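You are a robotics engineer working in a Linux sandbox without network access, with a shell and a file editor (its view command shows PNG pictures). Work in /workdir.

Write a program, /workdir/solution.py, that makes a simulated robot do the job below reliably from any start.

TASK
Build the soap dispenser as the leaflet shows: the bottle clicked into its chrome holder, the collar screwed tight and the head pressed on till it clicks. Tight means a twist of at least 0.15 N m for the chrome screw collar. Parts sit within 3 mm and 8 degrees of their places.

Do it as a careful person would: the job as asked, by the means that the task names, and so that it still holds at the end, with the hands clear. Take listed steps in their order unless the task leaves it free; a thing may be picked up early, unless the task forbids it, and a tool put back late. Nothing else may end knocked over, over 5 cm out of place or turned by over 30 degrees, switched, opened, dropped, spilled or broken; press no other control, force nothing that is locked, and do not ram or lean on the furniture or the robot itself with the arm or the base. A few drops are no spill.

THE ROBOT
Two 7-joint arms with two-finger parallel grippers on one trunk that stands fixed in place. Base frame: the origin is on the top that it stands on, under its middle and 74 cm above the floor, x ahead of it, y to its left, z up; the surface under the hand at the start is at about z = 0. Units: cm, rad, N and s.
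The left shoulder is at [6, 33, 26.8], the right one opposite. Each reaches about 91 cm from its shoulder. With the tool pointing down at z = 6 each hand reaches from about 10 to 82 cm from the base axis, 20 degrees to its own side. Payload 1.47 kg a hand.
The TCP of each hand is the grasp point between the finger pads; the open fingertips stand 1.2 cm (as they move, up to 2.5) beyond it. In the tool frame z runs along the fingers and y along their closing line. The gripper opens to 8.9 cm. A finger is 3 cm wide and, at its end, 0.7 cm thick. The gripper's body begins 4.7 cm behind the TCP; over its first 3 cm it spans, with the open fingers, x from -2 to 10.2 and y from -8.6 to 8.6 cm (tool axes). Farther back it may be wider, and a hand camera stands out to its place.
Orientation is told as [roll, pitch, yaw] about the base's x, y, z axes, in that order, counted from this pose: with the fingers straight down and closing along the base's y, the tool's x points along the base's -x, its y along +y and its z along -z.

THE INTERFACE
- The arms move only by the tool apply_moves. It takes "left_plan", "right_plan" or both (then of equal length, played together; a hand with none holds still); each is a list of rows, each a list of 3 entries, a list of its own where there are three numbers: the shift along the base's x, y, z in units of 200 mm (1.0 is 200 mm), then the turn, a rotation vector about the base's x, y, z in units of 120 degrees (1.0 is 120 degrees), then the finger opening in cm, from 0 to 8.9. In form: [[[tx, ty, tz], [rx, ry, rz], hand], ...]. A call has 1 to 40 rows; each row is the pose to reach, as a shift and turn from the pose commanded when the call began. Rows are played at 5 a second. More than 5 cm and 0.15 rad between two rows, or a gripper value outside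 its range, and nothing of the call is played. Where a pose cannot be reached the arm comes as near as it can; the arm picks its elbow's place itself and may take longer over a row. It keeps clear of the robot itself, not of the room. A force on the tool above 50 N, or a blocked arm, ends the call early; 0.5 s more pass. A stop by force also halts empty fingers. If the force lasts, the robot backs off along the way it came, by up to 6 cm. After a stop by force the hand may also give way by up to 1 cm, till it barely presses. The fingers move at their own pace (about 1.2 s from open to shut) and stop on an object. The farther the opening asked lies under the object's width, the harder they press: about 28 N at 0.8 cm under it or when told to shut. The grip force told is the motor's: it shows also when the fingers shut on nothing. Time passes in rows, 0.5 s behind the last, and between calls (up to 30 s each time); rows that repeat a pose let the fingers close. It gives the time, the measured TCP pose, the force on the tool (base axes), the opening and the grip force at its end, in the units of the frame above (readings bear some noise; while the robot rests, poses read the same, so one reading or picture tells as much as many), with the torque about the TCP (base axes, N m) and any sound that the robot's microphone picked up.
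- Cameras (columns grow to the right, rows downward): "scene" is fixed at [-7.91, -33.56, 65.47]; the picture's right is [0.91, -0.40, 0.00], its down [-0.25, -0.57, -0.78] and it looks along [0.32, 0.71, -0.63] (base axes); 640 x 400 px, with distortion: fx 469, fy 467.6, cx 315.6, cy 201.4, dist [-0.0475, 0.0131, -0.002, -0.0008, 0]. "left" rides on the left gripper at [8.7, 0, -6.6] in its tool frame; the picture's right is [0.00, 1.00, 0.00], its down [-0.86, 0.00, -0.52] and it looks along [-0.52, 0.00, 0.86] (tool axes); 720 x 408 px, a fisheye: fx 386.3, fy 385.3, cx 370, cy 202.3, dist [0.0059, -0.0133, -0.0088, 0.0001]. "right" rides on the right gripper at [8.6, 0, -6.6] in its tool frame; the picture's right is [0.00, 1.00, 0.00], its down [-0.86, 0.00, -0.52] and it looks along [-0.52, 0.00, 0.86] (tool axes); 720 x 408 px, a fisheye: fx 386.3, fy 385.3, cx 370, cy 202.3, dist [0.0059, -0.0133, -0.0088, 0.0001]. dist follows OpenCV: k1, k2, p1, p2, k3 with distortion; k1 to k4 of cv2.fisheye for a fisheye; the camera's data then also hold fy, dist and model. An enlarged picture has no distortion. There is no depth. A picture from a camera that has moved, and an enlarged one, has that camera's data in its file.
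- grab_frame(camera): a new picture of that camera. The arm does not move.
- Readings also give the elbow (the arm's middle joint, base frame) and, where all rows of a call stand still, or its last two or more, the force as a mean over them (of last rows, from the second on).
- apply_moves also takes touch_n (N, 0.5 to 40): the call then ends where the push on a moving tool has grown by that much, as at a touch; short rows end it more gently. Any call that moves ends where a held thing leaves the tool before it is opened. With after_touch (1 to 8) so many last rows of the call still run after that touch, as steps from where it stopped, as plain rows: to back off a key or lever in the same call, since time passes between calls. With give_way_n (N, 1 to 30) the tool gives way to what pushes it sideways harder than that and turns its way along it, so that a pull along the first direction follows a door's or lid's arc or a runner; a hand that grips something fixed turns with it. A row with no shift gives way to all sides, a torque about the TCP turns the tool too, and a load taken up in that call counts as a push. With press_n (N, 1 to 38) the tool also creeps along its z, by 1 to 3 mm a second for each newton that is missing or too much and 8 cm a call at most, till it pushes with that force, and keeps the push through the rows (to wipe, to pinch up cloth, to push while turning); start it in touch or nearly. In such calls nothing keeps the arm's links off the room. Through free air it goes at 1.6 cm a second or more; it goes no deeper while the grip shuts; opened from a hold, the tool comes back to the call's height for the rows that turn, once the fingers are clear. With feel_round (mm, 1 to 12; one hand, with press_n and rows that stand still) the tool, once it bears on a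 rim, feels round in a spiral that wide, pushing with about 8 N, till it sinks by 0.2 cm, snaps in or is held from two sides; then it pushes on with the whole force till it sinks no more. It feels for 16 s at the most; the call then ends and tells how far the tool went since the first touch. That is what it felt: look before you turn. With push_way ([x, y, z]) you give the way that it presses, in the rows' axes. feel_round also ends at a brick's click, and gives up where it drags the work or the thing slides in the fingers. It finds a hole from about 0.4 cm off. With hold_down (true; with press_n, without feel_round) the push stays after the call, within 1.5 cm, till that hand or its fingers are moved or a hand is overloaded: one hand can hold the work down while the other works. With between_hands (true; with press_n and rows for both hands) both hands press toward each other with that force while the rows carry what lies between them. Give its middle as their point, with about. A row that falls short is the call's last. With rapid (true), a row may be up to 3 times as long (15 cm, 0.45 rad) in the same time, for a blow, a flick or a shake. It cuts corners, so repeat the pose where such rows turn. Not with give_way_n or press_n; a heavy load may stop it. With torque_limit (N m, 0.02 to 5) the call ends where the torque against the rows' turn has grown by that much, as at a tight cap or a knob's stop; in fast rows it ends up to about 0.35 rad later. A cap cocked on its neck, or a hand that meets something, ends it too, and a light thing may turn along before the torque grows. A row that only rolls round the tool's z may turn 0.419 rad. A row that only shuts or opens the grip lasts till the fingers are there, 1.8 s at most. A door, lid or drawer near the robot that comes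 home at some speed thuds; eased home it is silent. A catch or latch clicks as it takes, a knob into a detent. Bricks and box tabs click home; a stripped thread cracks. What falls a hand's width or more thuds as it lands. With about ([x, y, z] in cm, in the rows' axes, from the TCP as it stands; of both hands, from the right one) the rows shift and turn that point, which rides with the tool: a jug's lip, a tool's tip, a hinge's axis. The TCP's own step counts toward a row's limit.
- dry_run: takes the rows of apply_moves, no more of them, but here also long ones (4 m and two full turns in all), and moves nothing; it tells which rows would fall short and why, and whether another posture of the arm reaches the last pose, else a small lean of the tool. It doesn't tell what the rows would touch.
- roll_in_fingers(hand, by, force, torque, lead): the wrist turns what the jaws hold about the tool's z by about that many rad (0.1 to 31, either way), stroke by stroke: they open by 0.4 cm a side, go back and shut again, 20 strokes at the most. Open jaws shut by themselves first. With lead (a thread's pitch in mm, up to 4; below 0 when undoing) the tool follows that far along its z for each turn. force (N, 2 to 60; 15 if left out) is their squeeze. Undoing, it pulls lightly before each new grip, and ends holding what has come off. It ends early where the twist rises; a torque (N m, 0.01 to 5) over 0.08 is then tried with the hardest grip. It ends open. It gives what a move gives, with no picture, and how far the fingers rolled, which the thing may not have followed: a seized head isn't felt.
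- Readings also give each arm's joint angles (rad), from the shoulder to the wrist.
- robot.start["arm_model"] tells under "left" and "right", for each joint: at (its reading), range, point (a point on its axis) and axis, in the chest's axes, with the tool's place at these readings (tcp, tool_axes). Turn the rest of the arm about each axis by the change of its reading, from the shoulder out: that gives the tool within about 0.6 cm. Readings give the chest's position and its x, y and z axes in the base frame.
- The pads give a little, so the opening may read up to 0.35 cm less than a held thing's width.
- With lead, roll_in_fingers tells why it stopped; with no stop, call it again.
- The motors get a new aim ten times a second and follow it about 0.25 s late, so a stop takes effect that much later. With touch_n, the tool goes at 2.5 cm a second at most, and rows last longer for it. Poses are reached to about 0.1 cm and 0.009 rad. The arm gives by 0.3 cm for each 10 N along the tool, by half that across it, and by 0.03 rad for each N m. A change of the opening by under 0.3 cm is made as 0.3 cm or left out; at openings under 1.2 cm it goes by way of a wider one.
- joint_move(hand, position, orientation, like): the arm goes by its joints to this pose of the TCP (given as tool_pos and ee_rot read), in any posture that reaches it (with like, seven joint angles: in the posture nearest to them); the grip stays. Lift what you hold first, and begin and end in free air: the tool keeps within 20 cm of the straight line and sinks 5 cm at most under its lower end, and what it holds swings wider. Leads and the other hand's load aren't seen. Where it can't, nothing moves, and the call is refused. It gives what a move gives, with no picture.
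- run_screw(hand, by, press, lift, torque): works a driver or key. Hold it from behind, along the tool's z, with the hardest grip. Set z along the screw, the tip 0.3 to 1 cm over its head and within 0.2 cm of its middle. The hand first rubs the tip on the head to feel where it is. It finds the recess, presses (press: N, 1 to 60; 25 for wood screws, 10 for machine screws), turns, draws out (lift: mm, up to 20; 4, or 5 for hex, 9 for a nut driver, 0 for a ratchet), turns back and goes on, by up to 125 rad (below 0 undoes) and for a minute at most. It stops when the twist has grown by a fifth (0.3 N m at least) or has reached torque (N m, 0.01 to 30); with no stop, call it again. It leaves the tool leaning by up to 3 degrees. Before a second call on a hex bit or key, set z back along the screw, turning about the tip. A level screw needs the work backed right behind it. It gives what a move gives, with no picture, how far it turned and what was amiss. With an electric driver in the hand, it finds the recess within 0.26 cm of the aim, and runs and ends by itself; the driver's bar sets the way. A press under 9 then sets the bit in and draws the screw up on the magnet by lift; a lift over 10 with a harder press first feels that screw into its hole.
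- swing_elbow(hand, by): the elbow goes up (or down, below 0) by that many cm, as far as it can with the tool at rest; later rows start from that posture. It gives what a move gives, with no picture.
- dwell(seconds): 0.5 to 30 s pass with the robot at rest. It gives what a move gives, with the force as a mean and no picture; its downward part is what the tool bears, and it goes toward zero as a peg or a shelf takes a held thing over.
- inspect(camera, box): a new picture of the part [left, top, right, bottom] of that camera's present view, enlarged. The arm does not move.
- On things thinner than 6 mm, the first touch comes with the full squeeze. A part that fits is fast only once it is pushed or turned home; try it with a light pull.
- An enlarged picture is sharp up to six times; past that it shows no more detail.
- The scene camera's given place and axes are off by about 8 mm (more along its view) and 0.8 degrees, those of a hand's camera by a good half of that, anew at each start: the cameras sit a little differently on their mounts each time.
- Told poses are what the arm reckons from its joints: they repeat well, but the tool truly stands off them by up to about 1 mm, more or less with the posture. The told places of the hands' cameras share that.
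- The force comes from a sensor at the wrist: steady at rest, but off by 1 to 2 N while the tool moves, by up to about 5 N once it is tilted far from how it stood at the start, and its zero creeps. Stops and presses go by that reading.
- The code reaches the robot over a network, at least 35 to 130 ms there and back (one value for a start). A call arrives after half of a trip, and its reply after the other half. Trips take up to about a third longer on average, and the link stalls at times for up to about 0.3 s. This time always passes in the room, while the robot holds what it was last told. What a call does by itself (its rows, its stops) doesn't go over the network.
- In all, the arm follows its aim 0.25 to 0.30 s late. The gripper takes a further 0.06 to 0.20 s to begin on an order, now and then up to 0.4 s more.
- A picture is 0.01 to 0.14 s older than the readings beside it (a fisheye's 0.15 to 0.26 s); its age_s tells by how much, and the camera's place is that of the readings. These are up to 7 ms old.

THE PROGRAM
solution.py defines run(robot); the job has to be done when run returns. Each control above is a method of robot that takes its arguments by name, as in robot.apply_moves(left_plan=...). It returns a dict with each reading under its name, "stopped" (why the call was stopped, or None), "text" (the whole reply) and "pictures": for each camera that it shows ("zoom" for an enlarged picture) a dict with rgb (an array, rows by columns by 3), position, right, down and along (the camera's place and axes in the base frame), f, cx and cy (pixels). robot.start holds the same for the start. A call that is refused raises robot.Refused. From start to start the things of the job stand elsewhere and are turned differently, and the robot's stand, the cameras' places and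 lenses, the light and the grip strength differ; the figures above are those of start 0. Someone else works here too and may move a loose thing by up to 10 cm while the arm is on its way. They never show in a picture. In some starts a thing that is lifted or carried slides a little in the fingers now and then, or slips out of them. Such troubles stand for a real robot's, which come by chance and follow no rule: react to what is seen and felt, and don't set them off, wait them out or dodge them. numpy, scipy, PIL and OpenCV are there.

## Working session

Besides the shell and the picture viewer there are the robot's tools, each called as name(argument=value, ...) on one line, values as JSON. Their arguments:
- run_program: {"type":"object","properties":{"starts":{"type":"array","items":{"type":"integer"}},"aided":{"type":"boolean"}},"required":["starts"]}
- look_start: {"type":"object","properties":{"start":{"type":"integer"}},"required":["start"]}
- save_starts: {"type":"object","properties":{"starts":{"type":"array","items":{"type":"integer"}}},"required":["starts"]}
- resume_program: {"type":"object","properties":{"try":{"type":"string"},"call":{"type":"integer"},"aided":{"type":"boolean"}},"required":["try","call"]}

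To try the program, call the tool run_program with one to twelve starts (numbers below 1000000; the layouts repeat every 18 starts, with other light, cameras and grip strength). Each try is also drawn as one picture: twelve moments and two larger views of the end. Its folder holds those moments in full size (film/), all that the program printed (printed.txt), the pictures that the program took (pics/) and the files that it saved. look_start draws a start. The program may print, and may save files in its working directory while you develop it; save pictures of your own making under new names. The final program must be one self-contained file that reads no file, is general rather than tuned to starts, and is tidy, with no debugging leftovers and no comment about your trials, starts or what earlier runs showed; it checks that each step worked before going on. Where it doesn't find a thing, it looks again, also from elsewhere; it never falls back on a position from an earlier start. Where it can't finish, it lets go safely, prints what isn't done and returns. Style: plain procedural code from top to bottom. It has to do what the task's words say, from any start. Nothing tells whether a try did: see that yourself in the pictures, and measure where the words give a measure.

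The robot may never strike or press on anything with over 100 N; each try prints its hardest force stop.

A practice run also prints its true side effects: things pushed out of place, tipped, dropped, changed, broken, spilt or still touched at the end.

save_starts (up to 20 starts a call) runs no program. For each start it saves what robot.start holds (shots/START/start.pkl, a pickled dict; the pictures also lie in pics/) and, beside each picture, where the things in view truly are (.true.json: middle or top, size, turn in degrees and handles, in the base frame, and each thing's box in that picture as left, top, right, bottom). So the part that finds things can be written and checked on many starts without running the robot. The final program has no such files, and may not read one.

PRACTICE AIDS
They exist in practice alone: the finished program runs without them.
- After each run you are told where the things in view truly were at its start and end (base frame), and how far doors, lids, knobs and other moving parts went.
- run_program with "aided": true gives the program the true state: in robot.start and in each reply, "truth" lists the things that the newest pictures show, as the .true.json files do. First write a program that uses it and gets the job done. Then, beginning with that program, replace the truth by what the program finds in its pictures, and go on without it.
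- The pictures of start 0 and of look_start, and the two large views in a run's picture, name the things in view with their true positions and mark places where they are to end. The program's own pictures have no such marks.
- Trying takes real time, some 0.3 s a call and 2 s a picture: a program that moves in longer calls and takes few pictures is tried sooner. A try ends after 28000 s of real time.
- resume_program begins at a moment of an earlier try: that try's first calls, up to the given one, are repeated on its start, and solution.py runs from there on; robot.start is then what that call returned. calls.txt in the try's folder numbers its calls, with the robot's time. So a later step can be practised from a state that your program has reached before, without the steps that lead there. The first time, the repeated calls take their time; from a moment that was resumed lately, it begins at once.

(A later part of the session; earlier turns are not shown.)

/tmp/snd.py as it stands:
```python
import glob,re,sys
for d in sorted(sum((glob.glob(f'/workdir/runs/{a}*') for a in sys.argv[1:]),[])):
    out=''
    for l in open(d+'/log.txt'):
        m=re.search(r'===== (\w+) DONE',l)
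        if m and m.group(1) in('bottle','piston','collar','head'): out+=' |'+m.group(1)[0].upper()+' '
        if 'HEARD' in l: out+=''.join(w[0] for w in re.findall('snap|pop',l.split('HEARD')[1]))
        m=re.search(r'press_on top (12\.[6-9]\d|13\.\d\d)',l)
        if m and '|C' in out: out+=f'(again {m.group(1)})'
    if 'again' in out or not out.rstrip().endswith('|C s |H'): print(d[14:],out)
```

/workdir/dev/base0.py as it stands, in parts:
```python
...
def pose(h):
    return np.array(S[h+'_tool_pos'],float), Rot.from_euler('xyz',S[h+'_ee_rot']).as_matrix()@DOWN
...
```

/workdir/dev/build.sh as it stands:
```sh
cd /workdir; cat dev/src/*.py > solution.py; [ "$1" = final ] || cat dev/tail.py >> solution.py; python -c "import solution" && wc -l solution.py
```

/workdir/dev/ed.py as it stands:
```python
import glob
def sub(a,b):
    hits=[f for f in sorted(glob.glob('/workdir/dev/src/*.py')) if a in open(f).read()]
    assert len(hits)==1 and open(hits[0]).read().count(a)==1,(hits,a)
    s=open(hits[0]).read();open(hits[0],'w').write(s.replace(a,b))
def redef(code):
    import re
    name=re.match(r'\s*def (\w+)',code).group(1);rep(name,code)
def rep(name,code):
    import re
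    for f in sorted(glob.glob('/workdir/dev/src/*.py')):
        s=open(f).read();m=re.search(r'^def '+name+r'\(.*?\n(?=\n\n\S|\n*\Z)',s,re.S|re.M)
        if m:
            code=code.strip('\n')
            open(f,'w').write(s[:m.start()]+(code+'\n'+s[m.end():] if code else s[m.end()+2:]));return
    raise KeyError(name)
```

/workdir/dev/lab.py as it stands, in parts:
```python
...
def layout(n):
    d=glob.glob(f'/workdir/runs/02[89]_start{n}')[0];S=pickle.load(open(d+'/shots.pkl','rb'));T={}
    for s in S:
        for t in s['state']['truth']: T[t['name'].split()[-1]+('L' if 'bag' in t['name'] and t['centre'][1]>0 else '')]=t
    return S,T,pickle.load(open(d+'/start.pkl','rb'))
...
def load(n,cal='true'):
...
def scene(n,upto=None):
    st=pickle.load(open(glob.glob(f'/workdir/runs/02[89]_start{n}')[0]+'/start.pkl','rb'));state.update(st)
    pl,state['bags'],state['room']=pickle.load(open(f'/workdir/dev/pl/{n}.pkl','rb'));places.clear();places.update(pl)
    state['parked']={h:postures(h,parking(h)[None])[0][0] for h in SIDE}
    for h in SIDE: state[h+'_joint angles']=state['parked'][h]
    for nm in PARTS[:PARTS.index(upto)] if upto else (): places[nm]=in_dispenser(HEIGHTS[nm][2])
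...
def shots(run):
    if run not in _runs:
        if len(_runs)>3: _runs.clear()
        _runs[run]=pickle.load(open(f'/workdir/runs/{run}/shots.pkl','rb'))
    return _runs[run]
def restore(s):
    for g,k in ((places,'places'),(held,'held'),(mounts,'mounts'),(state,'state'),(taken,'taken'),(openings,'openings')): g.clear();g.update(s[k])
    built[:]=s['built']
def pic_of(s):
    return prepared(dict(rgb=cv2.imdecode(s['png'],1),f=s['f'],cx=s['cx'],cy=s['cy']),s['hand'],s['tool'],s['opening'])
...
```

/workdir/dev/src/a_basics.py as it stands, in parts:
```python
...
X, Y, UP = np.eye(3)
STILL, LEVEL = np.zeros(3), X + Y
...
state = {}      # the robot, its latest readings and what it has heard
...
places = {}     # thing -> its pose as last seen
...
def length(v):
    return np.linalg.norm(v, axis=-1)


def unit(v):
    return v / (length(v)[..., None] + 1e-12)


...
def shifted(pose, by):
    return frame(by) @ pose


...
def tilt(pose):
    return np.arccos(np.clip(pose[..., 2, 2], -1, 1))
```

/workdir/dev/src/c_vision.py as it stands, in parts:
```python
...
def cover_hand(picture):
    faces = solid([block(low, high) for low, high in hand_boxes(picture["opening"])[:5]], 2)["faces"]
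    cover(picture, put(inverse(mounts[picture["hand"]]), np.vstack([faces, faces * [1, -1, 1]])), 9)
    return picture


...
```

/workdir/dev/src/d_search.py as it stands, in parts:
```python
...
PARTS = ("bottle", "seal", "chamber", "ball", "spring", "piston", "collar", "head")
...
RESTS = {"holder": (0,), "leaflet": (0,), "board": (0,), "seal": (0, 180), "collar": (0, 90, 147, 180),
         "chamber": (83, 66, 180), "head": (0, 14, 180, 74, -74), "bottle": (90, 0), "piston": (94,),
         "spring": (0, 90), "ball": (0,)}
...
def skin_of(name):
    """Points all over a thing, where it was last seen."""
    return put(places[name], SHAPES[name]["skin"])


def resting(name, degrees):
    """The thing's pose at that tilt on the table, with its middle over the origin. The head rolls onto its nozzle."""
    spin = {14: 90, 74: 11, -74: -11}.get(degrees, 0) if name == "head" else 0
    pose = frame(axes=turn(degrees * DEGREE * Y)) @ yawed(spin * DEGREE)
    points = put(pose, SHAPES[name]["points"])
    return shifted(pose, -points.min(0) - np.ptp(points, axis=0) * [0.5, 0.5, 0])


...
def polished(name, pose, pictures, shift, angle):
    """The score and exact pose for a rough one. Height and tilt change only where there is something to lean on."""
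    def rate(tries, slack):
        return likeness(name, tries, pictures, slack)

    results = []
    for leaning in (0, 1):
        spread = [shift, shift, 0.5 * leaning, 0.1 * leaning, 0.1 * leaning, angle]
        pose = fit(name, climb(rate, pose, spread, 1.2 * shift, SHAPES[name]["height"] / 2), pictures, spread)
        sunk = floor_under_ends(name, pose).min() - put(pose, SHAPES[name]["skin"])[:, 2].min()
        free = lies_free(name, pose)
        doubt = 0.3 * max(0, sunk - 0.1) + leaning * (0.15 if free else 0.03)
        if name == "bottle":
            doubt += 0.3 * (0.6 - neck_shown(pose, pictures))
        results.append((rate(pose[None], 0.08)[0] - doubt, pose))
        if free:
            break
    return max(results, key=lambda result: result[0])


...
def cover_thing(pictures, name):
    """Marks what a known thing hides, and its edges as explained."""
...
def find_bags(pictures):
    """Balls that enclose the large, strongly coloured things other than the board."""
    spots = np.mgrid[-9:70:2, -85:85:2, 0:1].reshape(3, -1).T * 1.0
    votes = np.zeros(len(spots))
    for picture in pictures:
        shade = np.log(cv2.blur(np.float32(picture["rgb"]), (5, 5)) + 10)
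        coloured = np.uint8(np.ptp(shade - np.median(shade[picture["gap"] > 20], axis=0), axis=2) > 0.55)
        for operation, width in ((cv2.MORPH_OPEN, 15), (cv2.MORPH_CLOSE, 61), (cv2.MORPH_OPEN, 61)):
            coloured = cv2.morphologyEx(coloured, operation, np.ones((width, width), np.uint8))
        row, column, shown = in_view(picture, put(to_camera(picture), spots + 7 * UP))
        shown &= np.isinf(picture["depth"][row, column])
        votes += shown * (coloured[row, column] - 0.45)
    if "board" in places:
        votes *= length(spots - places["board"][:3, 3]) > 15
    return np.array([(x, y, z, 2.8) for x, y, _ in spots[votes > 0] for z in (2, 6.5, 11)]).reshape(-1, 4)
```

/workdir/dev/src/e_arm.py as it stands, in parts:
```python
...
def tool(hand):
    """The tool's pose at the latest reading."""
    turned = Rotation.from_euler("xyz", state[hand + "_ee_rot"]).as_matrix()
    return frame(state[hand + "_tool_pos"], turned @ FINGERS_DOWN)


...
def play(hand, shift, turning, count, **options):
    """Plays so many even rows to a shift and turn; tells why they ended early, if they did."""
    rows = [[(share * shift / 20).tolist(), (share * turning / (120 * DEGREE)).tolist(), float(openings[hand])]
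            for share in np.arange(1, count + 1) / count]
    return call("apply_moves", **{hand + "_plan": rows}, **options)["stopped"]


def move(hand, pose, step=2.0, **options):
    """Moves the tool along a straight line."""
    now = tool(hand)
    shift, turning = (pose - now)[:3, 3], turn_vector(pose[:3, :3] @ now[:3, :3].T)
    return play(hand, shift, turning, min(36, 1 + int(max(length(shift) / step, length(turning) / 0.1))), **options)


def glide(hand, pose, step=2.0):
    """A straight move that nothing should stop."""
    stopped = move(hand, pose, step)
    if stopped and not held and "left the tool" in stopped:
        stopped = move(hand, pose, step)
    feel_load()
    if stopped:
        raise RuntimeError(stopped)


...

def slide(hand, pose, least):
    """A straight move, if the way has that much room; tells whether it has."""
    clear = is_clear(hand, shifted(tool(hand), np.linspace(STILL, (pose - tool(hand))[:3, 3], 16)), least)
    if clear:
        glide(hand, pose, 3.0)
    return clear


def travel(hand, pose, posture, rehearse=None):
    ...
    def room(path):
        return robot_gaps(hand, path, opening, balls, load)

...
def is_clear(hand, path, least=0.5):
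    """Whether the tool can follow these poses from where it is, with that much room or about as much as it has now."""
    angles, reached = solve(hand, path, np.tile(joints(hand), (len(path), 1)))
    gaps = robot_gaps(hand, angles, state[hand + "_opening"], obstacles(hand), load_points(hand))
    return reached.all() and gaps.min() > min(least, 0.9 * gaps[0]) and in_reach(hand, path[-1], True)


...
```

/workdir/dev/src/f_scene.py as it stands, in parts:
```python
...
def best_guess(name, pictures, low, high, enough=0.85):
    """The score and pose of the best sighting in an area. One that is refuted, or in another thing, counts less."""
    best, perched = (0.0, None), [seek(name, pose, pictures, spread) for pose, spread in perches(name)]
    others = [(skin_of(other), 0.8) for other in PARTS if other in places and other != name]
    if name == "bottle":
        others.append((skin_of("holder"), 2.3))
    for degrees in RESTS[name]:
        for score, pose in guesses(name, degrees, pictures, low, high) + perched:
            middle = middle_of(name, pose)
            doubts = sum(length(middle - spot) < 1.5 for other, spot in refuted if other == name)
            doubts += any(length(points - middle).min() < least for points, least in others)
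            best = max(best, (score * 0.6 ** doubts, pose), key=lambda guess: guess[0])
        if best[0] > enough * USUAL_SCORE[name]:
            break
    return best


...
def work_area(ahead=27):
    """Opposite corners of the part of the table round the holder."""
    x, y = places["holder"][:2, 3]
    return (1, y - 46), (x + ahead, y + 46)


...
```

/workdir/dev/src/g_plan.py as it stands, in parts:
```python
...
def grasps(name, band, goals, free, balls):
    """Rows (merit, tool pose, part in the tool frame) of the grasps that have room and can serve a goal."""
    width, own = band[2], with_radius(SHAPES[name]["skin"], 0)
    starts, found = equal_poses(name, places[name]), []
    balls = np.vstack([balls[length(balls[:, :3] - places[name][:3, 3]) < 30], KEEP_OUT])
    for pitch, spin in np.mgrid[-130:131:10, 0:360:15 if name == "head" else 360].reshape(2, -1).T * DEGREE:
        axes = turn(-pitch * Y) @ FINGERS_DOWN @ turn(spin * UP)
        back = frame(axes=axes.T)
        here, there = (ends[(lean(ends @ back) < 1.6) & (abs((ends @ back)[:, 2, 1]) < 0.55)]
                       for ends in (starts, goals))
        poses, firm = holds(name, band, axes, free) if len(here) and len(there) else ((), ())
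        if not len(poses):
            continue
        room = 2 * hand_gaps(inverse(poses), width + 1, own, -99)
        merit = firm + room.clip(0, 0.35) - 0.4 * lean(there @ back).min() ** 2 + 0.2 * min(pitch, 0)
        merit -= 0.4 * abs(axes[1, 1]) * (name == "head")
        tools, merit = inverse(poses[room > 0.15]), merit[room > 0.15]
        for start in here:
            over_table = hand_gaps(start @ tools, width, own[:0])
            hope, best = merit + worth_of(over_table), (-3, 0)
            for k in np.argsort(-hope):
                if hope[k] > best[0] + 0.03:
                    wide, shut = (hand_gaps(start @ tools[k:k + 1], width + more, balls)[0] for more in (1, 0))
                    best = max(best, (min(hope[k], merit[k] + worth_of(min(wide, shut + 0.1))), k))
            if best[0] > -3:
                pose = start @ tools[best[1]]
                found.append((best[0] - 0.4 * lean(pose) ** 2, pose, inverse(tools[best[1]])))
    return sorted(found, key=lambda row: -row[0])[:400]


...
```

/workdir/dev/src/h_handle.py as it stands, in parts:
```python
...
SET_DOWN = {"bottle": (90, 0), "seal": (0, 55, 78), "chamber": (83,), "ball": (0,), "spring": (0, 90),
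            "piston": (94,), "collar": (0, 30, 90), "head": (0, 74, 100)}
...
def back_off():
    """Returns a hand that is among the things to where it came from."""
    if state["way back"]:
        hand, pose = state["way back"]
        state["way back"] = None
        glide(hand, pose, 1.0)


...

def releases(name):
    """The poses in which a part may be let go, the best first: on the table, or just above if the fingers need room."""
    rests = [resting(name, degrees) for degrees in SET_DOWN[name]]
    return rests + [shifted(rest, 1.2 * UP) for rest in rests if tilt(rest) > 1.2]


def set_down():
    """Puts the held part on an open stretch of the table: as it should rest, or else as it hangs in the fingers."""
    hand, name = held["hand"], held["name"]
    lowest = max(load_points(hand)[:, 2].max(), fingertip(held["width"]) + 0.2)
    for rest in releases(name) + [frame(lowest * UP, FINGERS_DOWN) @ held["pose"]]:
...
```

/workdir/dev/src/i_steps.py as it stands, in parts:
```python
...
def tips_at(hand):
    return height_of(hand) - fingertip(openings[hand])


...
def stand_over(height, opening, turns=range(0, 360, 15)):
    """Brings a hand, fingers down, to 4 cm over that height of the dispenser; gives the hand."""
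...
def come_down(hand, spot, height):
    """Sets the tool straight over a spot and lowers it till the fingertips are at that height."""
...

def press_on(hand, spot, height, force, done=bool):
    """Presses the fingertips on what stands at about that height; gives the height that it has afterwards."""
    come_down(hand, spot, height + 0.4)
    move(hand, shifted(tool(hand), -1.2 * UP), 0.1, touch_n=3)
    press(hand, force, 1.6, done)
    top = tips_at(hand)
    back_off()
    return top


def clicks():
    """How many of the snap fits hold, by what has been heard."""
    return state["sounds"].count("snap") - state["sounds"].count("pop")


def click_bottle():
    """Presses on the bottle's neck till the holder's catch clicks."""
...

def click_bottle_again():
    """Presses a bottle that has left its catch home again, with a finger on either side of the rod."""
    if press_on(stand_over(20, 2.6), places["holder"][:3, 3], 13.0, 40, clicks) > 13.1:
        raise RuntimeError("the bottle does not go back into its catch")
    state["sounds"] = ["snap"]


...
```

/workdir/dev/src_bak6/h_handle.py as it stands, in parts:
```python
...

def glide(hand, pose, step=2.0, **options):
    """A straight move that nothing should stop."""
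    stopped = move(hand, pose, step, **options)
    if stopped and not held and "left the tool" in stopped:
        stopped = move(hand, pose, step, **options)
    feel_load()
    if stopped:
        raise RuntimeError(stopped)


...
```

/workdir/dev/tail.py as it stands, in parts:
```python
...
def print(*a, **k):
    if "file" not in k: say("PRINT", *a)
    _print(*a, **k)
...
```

```bash
cd /workdir && cp -r dev/src dev/src_bak10 && cat > /tmp/e.py <<'EOF'
exec(open('/workdir/dev/ed.py').read())
redef('''
def click_bottle_again():
    """Presses a bottle that has left its catch home again, with a finger on either side of the rod."""
    if press_on(stand_over(20, 2.6), places["holder"][:3, 3], 13.0, 40, clicks) > 13.1 or not clicks():
        raise RuntimeError("the bottle does not go back into its catch")
''')
redef('''
def press(hand, force, depth, done=bool, stride=0.2):
    """Pushes down step by step till done(), or up to that force or depth, and eases off; tells whether it got so far.

    The arm yields sideways under the load. Each step makes up for that, so that nothing is levered,
    and gives way only to a clear push from the side, as that of a chamfer.
    """
    start, zero = tool(hand)[:3, 3], state[hand + "_force"] * LEVEL
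    sent = gone = aside = STILL
    for _ in range(60):
        push = state[hand + "_force"] - zero
        if done() or push[2] > force or gone[2] < -depth:
            break
        aside = aside + unit(push * LEVEL) * np.clip(0.04 * (length(push[:2]) - 0.8 - 0.08 * push[2]), 0, 0.1)
        step = (aside + 0.015 * push - gone).clip(-0.15, 0.15) * LEVEL - min(stride, force / 40) * UP
        if play(hand, step, STILL, 1):
            return False
        sent, gone = sent + step, tool(hand)[:3, 3] - start
    play(hand, gone - sent, STILL, 5)
    return True
''')
redef('''
def press_on(hand, spot, height, force, done=bool):
    """Presses the fingertips on what stands at about that height; gives the height that it has afterwards.

    The robot may take yielding fingers for a lost grip and end the push, which is then repeated in longer strides.
    """
    come_down(hand, spot, height + 0.4)
    under = shifted(tool(hand), -1.2 * UP)
    for share, stride in ((1, 0.2), (0.8, 0.45)):
        move(hand, under, 0.1, touch_n=3)
        if press(hand, share * force, 1.6, done, stride) or done():
            break
    top = tips_at(hand)
    back_off()
    return top
''')
sub("np.mgrid[-130:131:10, 0:360:15","np.mgrid[-170:181:10, 0:360:15")
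redef('''
def releases(name):
    """The poses in which a part may be let go, the best first: on the table, or just above if the fingers need room.

    A part that lies upside down may at worst be moved as it is.
    """
    rests = [resting(name, degrees) for degrees in SET_DOWN[name]]
    raised = [shifted(rest, 1.2 * UP) for rest in rests if tilt(rest) > 1.2]
    return rests + raised + [resting(name, 180)] * bool(tilt(places[name]) > 2.8)
''')
sub('''def glide(hand, pose, step=2.0):
    """A straight move that nothing should stop."""
    stopped = move(hand, pose, step)
    if stopped and not held and "left the tool" in stopped:
        stopped = move(hand, pose, step)''','''def glide(hand, pose, step=2.0, **options):
    """A straight move that nothing should stop."""
    stopped = move(hand, pose, step, **options)
    if stopped and not held and "left the tool" in stopped:
        stopped = move(hand, pose, step, **options)''')
redef('''
def slide(hand, pose, least):
    """A straight move, if the way has that much room; tells whether it has. Downward it ends at a touch."""
    clear = is_clear(hand, shifted(tool(hand), np.linspace(STILL, (pose - tool(hand))[:3, 3], 16)), least)
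    if clear:
        glide(hand, pose, 3.0, **({"touch_n": 10} if pose[2, 3] < tool(hand)[2, 3] else {}))
    return clear
''')
sub('''    if name == "bottle":
        others.append((skin_of("holder"), 2.3))
    for degrees in RESTS[name]:''','''    if name in PARTS and "holder" in places:
        low, high = np.clip([low, high], *work_area(30))
        others += [(state["bags"][:, :3], 2.5), (skin_of("holder"), 2.3 * (name == "bottle"))]
    for degrees in RESTS[name]:''')
sub("doubts += any(length(points - middle).min() < least for points, least in others)","doubts += any((length(points - middle) < least).any() for points, least in others)")
EOF
python /tmp/e.py && bash dev/build.sh && grep -n "work_area" dev/src/*.py; cat /tmp/s4.py; cat dev/lab.py
```

```text
2230 solution.py
dev/src/f_scene.py:31:        low, high = np.clip([low, high], *work_area(30))
dev/src/f_scene.py:63:def work_area(ahead=27):
dev/src/f_scene.py:87:            score, pose = best_guess(name, pictures, *work_area(45 if name == "leaflet" else 30))
dev/src/g_plan.py:194:    low, high = work_area(18)
exec(open('/tmp/p3.py').read())
n=int(sys.argv[1]);rng=np.random.default_rng(n)
cases=[('head',14),('head',180),('head',74),('head',-74),('seal',180),('collar',90),('collar',150),('chamber',66),('chamber',180),('piston',94),('spring',90)]
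if len(sys.argv)>2: cases=eval(sys.argv[2])
for name,deg in cases:
  for rep in range(2):
    scene(n,name);built[:]=PARTS[:PARTS.index(name)];shunned.clear()
    for h in SIDE: mounts[h]=CAMERA_MOUNT;openings[h]=8.9
    taken.add(name)
    spot=middle_of(name,free_places(name,resting(name,deg))[-rep])*LEVEL
    places[name]=shifted(yawed(rng.uniform(0,6.28))@resting(name,deg),spot)
    t=time.time();d=lambda p:(p['hand'][0],p['width'],pitch_of(p['grasp']),round(float(p['merit']),2))
    p=plan_grasp(name,entry_poses(name),FREE_END[name]);out=('direct',d(p)) if p else 'NONE'
    for rest in releases(name) if not p else ():
        p=plan_grasp(name,free_places(name,rest),-9 if tilt(rest)>.1 else .2)
        if p: out=('aside',round(np.degrees(tilt(rest))),round(float(put(rest,SHAPES[name]['points'])[:,2].min()),1),d(p));break
    print(n,name,deg,spot[:2].round(),out,round(time.time()-t),flush=True)
import glob,pickle,time,sys,os,json
for f in sorted(glob.glob('/workdir/dev/src/*.py')): exec(compile(open(f).read(),f,'exec'))
np.set_printoptions(precision=3,suppress=True,linewidth=200)
M0=frame([8.65,0,-6.62],turn([-0.4252,-0.4252,1.5277]))
def topic(s):
    h=s['hand'];st=s['state']
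    p=prepared(s,h,frame(st[h+'_tool_pos'],Rotation.from_euler('xyz',st[h+'_ee_rot']).as_matrix()@FINGERS_DOWN),st[h+'_opening']);p['tag']=s['tag'];return p
def draw(pic,items,size=400,crop=True,pad=.6):
    U=[]
    for shape,T in items:
        P=edge_offsets(pic,shape,to_camera(pic)@T,.1)[0];U.append(pixels(pic,P))
    uv=np.vstack(U)
    c,r=((uv.max(0)+uv.min(0))/2,(uv.max(0)-uv.min(0)).max()*pad) if crop and len(uv) else (np.array([360,360]),360)
    k=size/2/r
    im=cv2.warpAffine(pic['rgb'][:,:,::-1],np.array([[k,0,size/2-k*c[0]],[0,k,size/2-k*c[1]]]),(size,size),flags=cv2.INTER_CUBIC)
    for p in (uv-c)*k+size/2: cv2.circle(im,tuple(np.round(p*16).astype(int)),8,(0,0,255),-1,cv2.LINE_AA,4)
    return im
def tile(ims,cols,out='/workdir/pics/m.png'):
    ims=list(ims)+[np.zeros_like(ims[0])]*(-len(ims)%cols)
    cv2.imwrite(out,np.vstack([np.hstack(ims[i:i+cols]) for i in range(0,len(ims),cols)]))
def layout(n):
    d=glob.glob(f'/workdir/runs/02[89]_start{n}')[0];S=pickle.load(open(d+'/shots.pkl','rb'));T={}
    for s in S:
        for t in s['state']['truth']: T[t['name'].split()[-1]+('L' if 'bag' in t['name'] and t['centre'][1]>0 else '')]=t
    return S,T,pickle.load(open(d+'/start.pkl','rb'))
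def fingercal(pics):
    h=pics[0]['hand'];sh=[finger_shape(p['opening']) for p in pics]
    f=lambda x:[(p,s,inverse(nudged(M0,x))) for p,s in zip(pics,sh)]
    x=adjust(f,[.5]*3+[.01]*3,[1.2,1.2,.9,.9,.6,.6,.4,.4,.3,.2,.2,.1,.1,.05,.05,.03,.03]);mounts[h]=nudged(M0,x)
    q=[]
    for p,s,T in f(x):
        o,w=edge_offsets(p,s,T,.06)[2:];q.append(np.mean(w*(abs(o)<.55)))
    return x,np.array(q)
def truecal(P,T):
    h=P[0]['hand'];F=[P[1]]+P[-2:];fit_mount(h,F);m=mounts[h];items=[]
    for nm in ('seal','collar'):
        T0=frame([*T[nm]['centre'][:2],0])
        for p in P[:3]:
            p=dict(p,depth=p['depth'].copy());cover_hand(p)
            if matches(p,SHAPES[nm],to_camera(p)@T0[None],.2)[1][0]>.95:
                T1=climb(lambda a,b:likeness(nm,a,[p],b),T0,[.3,.3,0,0,0,0],.5)
                T1=fit(nm,T1,[p],[1,1,0,0,0,0]);c=to_camera(p);a,b=(c@T1)[:3,3],(c@T0)[:3,3];items.append(np.cross(unit(a),unit(b)))
    if not items: return 0
    w=m[:3,:3]@(np.mean(items,0)*[1,1,0])*1.25
    piv=frame([1,0,1.5]);m=piv@frame(axes=turn(w))@inverse(piv)@m
    mounts[h]=m
    return len(items)
def load(n,cal='true'):
    S,T,st=layout(n)
    for t in st['truth']:
        if 'leaflet' in t['name']: T['leaflet']=t
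    P=[topic(s) for s in S if s['tag']=='survey']
    if cal=='true': mounts.update(pickle.load(open('/workdir/dev/mounts.pkl','rb'))[n])
    else:
        for h in SIDE:
            Q=[s for s in S if s['hand']==h and s['tag']!='wide'];fit_mount(h,[topic(s) for s in [Q[1]]+Q[-2:]])
    for p in P: cover_hand(p)
    return P,T,st
def err(nm,pose,T):
    if nm not in T: return pose[:2,3].round(1)
    sh=SHAPES[nm]['points'];c=put(pose,((sh.max(0)+sh.min(0))/2)[None])[0]
    return round(float(length(c-T[nm]['centre'])),2)
def scene(n,upto=None):
    st=pickle.load(open(glob.glob(f'/workdir/runs/02[89]_start{n}')[0]+'/start.pkl','rb'));state.update(st)
    pl,state['bags'],state['room']=pickle.load(open(f'/workdir/dev/pl/{n}.pkl','rb'));places.clear();places.update(pl)
    state['parked']={h:postures(h,parking(h)[None])[0][0] for h in SIDE}
    for h in SIDE: state[h+'_joint angles']=state['parked'][h]
    for nm in PARTS[:PARTS.index(upto)] if upto else (): places[nm]=in_dispenser(HEIGHTS[nm][2])
def topmap(n=None,size=480,extra=()):
    im=np.full((size,size,3),255,np.uint8);c=places['holder'][:2,3];k=size/76
    uv=lambda P:np.c_[size/2-(P[:,1]-c[1])*k,size/2-(P[:,0]-c[0])*k].astype(int)
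    col=dict(holder=(0,0,0),bottle=(200,200,0),seal=(255,0,0),chamber=(0,0,255),ball=(0,0,0),spring=(255,0,255),piston=(0,160,0),collar=(120,120,120),head=(0,140,255),board=(100,170,220),leaflet=(200,200,200),stand=(90,60,60))
    for nm in sorted(places,key=lambda a:a in PARTS):
        for p in uv(put(places[nm],SHAPES[nm]['skin'])): cv2.circle(im,tuple(p.tolist()),0,col[nm],-1)
    for p in uv(state['bags']): cv2.circle(im,tuple(p.tolist()),3,(0,80,160),-1)
    for P in extra:
        for p in uv(P): cv2.circle(im,tuple(p.tolist()),1,(0,200,0),-1)
    cv2.putText(im,str(n),(5,20),0,.7,(0,0,0),2);cv2.rectangle(im,(0,0),(size-1,size-1),(0,0,0));return im
_runs={}
def shots(run):
    if run not in _runs:
        if len(_runs)>3: _runs.clear()
        _runs[run]=pickle.load(open(f'/workdir/runs/{run}/shots.pkl','rb'))
    return _runs[run]
def restore(s):
    for g,k in ((places,'places'),(held,'held'),(mounts,'mounts'),(state,'state'),(taken,'taken'),(openings,'openings')): g.clear();g.update(s[k])
    built[:]=s['built']
def pic_of(s):
    return prepared(dict(rgb=cv2.imdecode(s['png'],1),f=s['f'],cx=s['cx'],cy=s['cy']),s['hand'],s['tool'],s['opening'])
def shot(run,n):
    s=[s for s in shots(run) if s['n']<=n][-1];restore(s);return s,pic_of(s)
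def close2(run,n,name):
    S=[s for s in shots(run) if s['n']<=n][-2:];restore(S[-1]);P=[]
    for s in S:
        p=cover_hand(pic_of(s))
        if held: cover(p, put(inverse(mounts[s['hand']]) @ held["pose"], SHAPES[held["name"]]["faces"]), 15)
        P.append(p)
    for other in set(places)-{name,held.get('name')}: cover_thing(P,other)
    return S[-1],P
def true_lying(name,t,deg,P):
    p=shifted(yawed(np.arange(360)*DEGREE)@resting(name,deg),np.array(t['centre'])*LEVEL);return p[likeness(name,p,P,.2).argmax()]
```

```bash
cd /workdir && cat runs/04[6-9]_*/log.txt runs/05*/log.txt | grep -o "HEARD.*" | sort | uniq -c | sort -rn | head -30; python /tmp/snd.py 050 | cut -c1-260; python - <<'EOF'
exec(open('/workdir/dev/lab.py').read())
for n in range(18):
    S,T,st=layout(n)
    h=np.array(T['holder']['centre'])
    print(n,h[:2],[(k,(np.array(t['centre'])-h).round()[:2].tolist(),np.round(t['size']).tolist()) for k,t in T.items() if k not in PARTS+('holder','board','leaflet')], 'parts y',[round(f(t['centre'][1]-h[1] for k,t in T.items() if k in PARTS)) for f in (min,max)])
EOF
```

```text
    145 HEARD snap
     73 HEARD pop
     22 HEARD thud
      2 HEARD thud, thud
      1 HEARD thud, thud, thud
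050_start135 s |B  |P p |C s(again 12.85)s |H 
050_start138 s |B  |P psps |C psps(again 12.79)Traceback (most recent call last):
  File "<stdin>", line 4, in <module>
KeyError: 'holder'
```

```bash
cd /workdir && timeout 550 python /tmp/s4.py 8 "[('collar',180),('head',180),('seal',180)]"
```

```text
8 collar 180 [44. 37.] ('aside', 90, 0.0, ('l', 4.55, -130, 1.16)) 20
8 collar 180 [28. 51.] ('aside', 90, 0.0, ('l', 4.55, -130, 1.14)) 19
8 head 180 [46. -7.] ('aside', 100, 0.0, ('l', 1.69, 160, 0.75)) 49
8 head 180 [27. -6.] ('aside', 100, 0.0, ('r', 1.69, 160, 0.79)) 49
8 seal 180 [42. 49.] ('aside', 78, 1.2, ('l', 2.96, 140, 0.88)) 28
8 seal 180 [22. 55.] ('aside', 78, 1.2, ('l', 2.96, 140, 0.88)) 28
```

```bash
cd /workdir && python - <<'EOF'
exec(open('/workdir/dev/lab.py').read())
for n in range(18):
    S,T,st=layout(n);scene(n)
    h=places['holder'][:3,3]
    print(n,h[:2].round(),[(k,(np.array(t['centre'])-h).round()[:2].tolist(),np.round(t['size']).tolist()) for k,t in T.items() if k not in PARTS+('holder','board','leaflet')], 'parts y',[round(f(t['centre'][1]-h[1] for k,t in T.items() if k in PARTS)) for f in (min,max)])
EOF
```

```text
0 [20. 21.] [('bag', [19.0, -53.0], [23.0, 10.0, 13.0])] parts y [-20, 26]
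1 [30. 21.] [('bag', [18.0, -53.0], [23.0, 10.0, 13.0])] parts y [-14, 17]
2 [20. 21.] [('bag', [18.0, -53.0], [23.0, 10.0, 13.0])] parts y [-32, 36]
3 [ 20. -19.] [('bagL', [18.0, 53.0], [23.0, 10.0, 13.0])] parts y [-19, 38]
4 [ 25. -24.] [('bagL', [19.0, 53.0], [23.0, 10.0, 13.0])] parts y [-21, 26]
5 [20. 11.] [('bag', [18.0, -53.0], [23.0, 10.0, 13.0]), ('bagL', [18.0, 53.0], [23.0, 10.0, 13.0])] parts y [-34, 21]
6 [20. -9.] [('bagL', [18.0, 53.0], [23.0, 10.0, 13.0]), ('bag', [18.0, -53.0], [23.0, 10.0, 13.0])] parts y [-37, 20]
7 [20. 11.] [('bag', [18.0, -53.0], [23.0, 10.0, 13.0]), ('bagL', [19.0, 53.0], [23.0, 10.0, 13.0])] parts y [-18, 20]
8 [30. 21.] [('bag', [18.0, -53.0], [23.0, 10.0, 13.0])] parts y [-31, 31]
9 [25. 26.] [('bag', [18.0, -53.0], [23.0, 10.0, 13.0])] parts y [-22, 31]
10 [ 30. -19.] [('bagL', [18.0, 53.0], [23.0, 10.0, 13.0])] parts y [-30, 32]
11 [20. -9.] [('bagL', [18.0, 53.0], [23.0, 10.0, 13.0]), ('bag', [18.0, -53.0], [23.0, 10.0, 13.0])] parts y [-17, 19]
12 [20. -9.] [('bagL', [18.0, 53.0], [23.0, 10.0, 13.0]), ('bag', [18.0, -53.0], [23.0, 10.0, 13.0])] parts y [-19, 27]
13 [ 30. -19.] [('bagL', [18.0, 53.0], [23.0, 10.0, 13.0])] parts y [-35, 31]
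14 [25.  6.] [('bag', [18.0, -53.0], [23.0, 10.0, 13.0]), ('bagL', [18.0, 53.0], [23.0, 10.0, 13.0])] parts y [-28, 30]
15 [ 30. -19.] [('bagL', [18.0, 53.0], [23.0, 10.0, 13.0])] parts y [-23, 13]
16 [25.  6.] [('bag', [18.0, -53.0], [23.0, 10.0, 13.0]), ('bagL', [19.0, 53.0], [23.0, 10.0, 13.0])] parts y [-35, 25]
17 [30. 11.] [('bag', [18.0, -53.0], [23.0, 10.0, 13.0])] parts y [-18, 22]
```

```bash
cd /workdir && cat > /tmp/e.py <<'EOF'
exec(open('/workdir/dev/ed.py').read())
sub('''    """Balls that enclose the large, strongly coloured things other than the board."""''',
    '''    """Balls round the large, strongly coloured things other than the board, and along the work area's unseen ends."""''')
sub('''    if "board" in places:
        votes *= length(spots - places["board"][:3, 3]) > 15
''','''    ahead, aside, _ = (spots - places["holder"][:3, 3]).T
    votes += (votes == 0) & (abs(spots[:, 1]) > 62) & (abs(abs(aside) - 51) <= 1) & (abs(ahead - 18) < 13)
    if "board" in places:
        votes *= length(spots - places["board"][:3, 3]) > 15
''')
sub("def work_area(ahead=27):","def work_area(ahead):")
EOF
python /tmp/e.py && bash dev/build.sh && cat /tmp/p6.py /tmp/p3.py /tmp/both.sh; python - <<'EOF'
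exec(open('/workdir/dev/lab.py').read())
ims=[]
for run in ('051_start1','050_start135','050_start130','050_start136','050_start131','051_start2'):
    S=[s for s in shots(run) if 'survey' in s['who'] and 'calibrate' not in s['who']][:6]
    s=[s for s in shots(run) if 'holder' in s['places']][0];restore(s)
    P=[cover_hand(pic_of(q)) for q in S]
    for nm in ('stand','holder','leaflet','board'): cover_thing(P,nm)
    b=find_bags(P);h=places['holder'][:3,3]
    r=b[::3,:3]-h
    print(run,h.round(),len(state['bags']),len(b),[(len(q),q.min(0)[:2].round(),q.max(0)[:2].round()) for q in (r[r[:,1]>0],r[r[:,1]<0]) if len(q)])
EOF
```

```text
2232 solution.py
exec(open('/tmp/p3.py').read())
for n in map(int,sys.argv[1:]):
    out=[]
    for nm in PARTS:
        scene(n,nm);trail[:]=[(h,joints(h)) for h in SIDE];shunned.clear();t=time.time()
        pl=plan_grasp(nm,entry_poses(nm),FREE_END[nm])
        out.append(f"{nm[:4]} "+(f"{pl['hand'][0]}{pitch_of(pl['grasp'])} {pl['merit']:.1f}"+(f" z{pl['pose'][2,3]:.2f}" if nm=='ball' else '') if pl else 'NONE')+(f" ({time.time()-t:.0f}s)" if time.time()-t>25 else ''))
    print(n,' | '.join(out),flush=True)
exec(open('/workdir/dev/lab.py').read())
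in_reach=lambda *a,**k:True
from collections import Counter
def pitch_of(g): return round(np.degrees(np.arctan2(g[0, 2], -g[2, 2])))
def why(name,goals,free,band,show=False):
    balls = {hand: obstacles(hand, name) for hand in SIDE};opening=band[2]+1
    own=with_radius(put(places[name], SHAPES[name]["skin"]), 0)
    rows = grasps(name, band, goals, free,obstacles(None, name));c=Counter(rows=len(rows))
    for hand in SIDE if rows else ():
        angles, strain = postures(hand, np.array([row[1] for row in rows]))
        for (m,pose,grasp),a,s in list(zip(rows,angles,strain)):
            setting = hand, opening, pose, a, grasp, balls[hand]
            if s==np.inf: r='ik'
            elif robot_gaps(hand, a[None], opening, balls[hand])[0] < 0.06: r='gap'
            elif not any(hand_gaps(shifted(pose, sh), opening, own).min() > 0.05 for sh,e in clear_ways(*setting,[0])): r='in'
            elif not any(comes_free(name,sh,balls[hand]) for sh,e in clear_ways(*setting,[0,.7])): r='out'
            elif landing(hand, name, opening, grasp, goals, balls[hand])[0]==np.inf: r='land'
            else: r='ok'
            c[hand+' '+r]+=1
            if show==hand and r!='ik': print(hand,r,'pitch',pitch_of(grasp),'merit',round(m,2),'strain',round(s,2),pose[:3,3],'z',pose[:3,2],a)
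    return dict(c)
export OMP_NUM_THREADS=1 OPENBLAS_NUM_THREADS=1
python $1 0 1 2 3 4 5 6 7 8 > /tmp/o1 2>&1 & python $1 9 10 11 12 13 14 15 16 17 > /tmp/o2 2>&1; wait; tail -qn ${2:-12} /tmp/o1 /tmp/o2
051_start1 [30. 21. -0.] 267 285 [(33, array([ 7., 46.]), array([29., 58.])), (62, array([  7., -58.]), array([ 31., -48.]))]
050_start135 [25. 26. -0.] 273 294 [(36, array([ 8., 47.]), array([30., 57.])), (62, array([  8., -59.]), array([ 30., -47.]))]
050_start130 [ 25. -24.  -0.] 435 453 [(106, array([ 8., 47.]), array([30., 99.])), (45, array([  8., -61.]), array([ 30., -47.]))]
050_start136 [ 30. -19.  -0.] 324 345 [(84, array([ 7., 48.]), array([31., 96.])), (31, array([  7., -58.]), array([ 31., -48.]))]
050_start131 [20. 11. -0.] 360 360 [(59, array([ 9., 48.]), array([31., 58.])), (61, array([  7., -58.]), array([ 29., -48.]))]
051_start2 [20. 21. -0.] 348 357 [(60, array([ 7., 46.]), array([29., 62.])), (59, array([  9., -58.]), array([ 29., -48.]))]
```

```bash
cd /workdir && timeout 575 bash /tmp/both.sh /tmp/p6.py; cat /tmp/o1 /tmp/o2
```

```text
0 bott l60 1.5 | seal r0 1.9 | cham NONE | ball r0 1.6 z4.58 | spri r0 1.6 | pist r0 2.2 | coll l0 1.8 | head l-10 2.1 (26s)
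1 bott l60 1.6 | seal l0 2.0 | cham NONE | ball r0 1.7 z4.58 | spri l-90 -0.0 | pist r10 2.2 | coll l0 1.9 | head l0 2.2
2 bott NONE | seal l0 1.8 | cham r80 1.1 | ball r0 1.6 z4.58 | spri l10 1.5 | pist r0 2.2 | coll l-20 1.5 | head r-10 1.9 (30s)
3 bott r-50 1.5 | seal r0 2.0 | cham r50 0.7 | ball l20 1.2 z4.80 | spri r0 1.7 | pist l10 2.2 | coll r0 1.8 | head l0 2.2
4 bott l50 1.6 | seal r0 2.0 | cham NONE | ball r-20 1.4 z4.84 | spri l0 1.7 | pist r10 2.1 | coll l0 1.8 | head r0 2.2
5 bott r70 1.5 | seal l0 2.0 | cham l70 1.4 | ball r0 1.7 z4.58 | spri l-10 1.5 | pist r0 2.2 | coll r0 1.8 | head r-30 1.3
6 bott r-50 1.5 | seal l0 2.0 | cham r70 1.3 | ball l0 1.6 z4.58 | spri r0 1.7 | pist l10 2.2 | coll l0 1.9 | head l20 1.7 (35s)
7 bott r70 1.5 | seal l0 2.0 | cham l80 1.3 | ball l0 1.6 z4.58 | spri r-30 1.2 | pist l0 2.2 | coll r0 1.8 | head r0 2.2
9 bott l50 1.6 | seal l0 1.9 | cham l60 0.7 | ball r0 1.6 z4.58 | spri r0 1.7 | pist r0 2.2 | coll l0 1.9 | head r-10 1.8
10 bott l50 1.5 | seal r0 2.0 | cham r80 0.0 | ball l0 1.6 z4.58 | spri l0 1.7 | pist l10 2.2 | coll r0 1.9 | head r0 2.2
11 bott l70 1.5 | seal l0 2.0 | cham r70 1.3 | ball l0 1.6 z4.58 | spri r20 1.4 | pist l10 2.2 | coll r0 1.8 | head l-20 1.7 (42s)
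12 bott r70 1.5 | seal r0 2.0 | cham l70 1.3 | ball l0 1.6 z4.58 | spri NONE (49s) | pist l0 2.2 | coll r0 1.8 | head r0 1.9 (38s)
13 bott r60 1.6 | seal r0 2.0 | cham r70 1.4 | ball l0 1.6 z4.58 | spri l0 1.7 | pist r10 2.2 | coll l0 1.9 | head l-10 1.7
14 bott l50 1.7 | seal r0 2.0 | cham NONE | ball l0 1.7 z4.58 | spri l0 1.7 | pist l0 2.2 | coll l0 1.8 | head l0 2.2
15 bott l80 1.2 | seal r0 2.0 | cham r70 1.4 | ball r0 1.6 z4.58 | spri l-10 1.4 | pist l10 2.2 | coll r0 1.9 | head r0 2.3
16 bott r60 0.8 | seal l0 1.7 | cham NONE | ball l0 1.7 z4.58 | spri r0 1.7 | pist l0 2.2 | coll r0 1.8 | head r-20 1.5 (39s)
```

```bash
cd /workdir && pkill -f p6.py; cat > /tmp/e.py <<'EOF'
exec(open('/workdir/dev/ed.py').read())
sub('''    for pitch, spin in np.mgrid[-170:181:10, 0:360:15''','''    most = 180 if tilt(places[name]) > 2.8 else 130
    for pitch, spin in np.mgrid[-most:most + 1:10, 0:360:15''')
EOF
python /tmp/e.py && bash dev/build.sh && awk 'length>120' dev/src/*.py
```

```text
2233 solution.py
```

```bash
cd /workdir && bash dev/build.sh && grep -n "most = 180\|share, stride\|touch_n\": 10\|abs(aside) - 51" solution.py | cut -c1-150; grep -c "_drop" solution.py; ls runs | tail -3; cp -r dev/src dev/src_bak11
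```

```text
2233 solution.py
609:    votes += (votes == 0) & (abs(spots[:, 1]) > 62) & (abs(abs(aside) - 51) <= 1) & (abs(ahead - 18) < 13)
845:        glide(hand, pose, 3.0, **({"touch_n": 10} if pose[2, 3] < tool(hand)[2, 3] else {}))
1179:    most = 180 if tilt(places[name]) > 2.8 else 130
1860:    for share, stride in ((1, 0.2), (0.8, 0.45)):
0
051_start6
051_start7
051_start8
```

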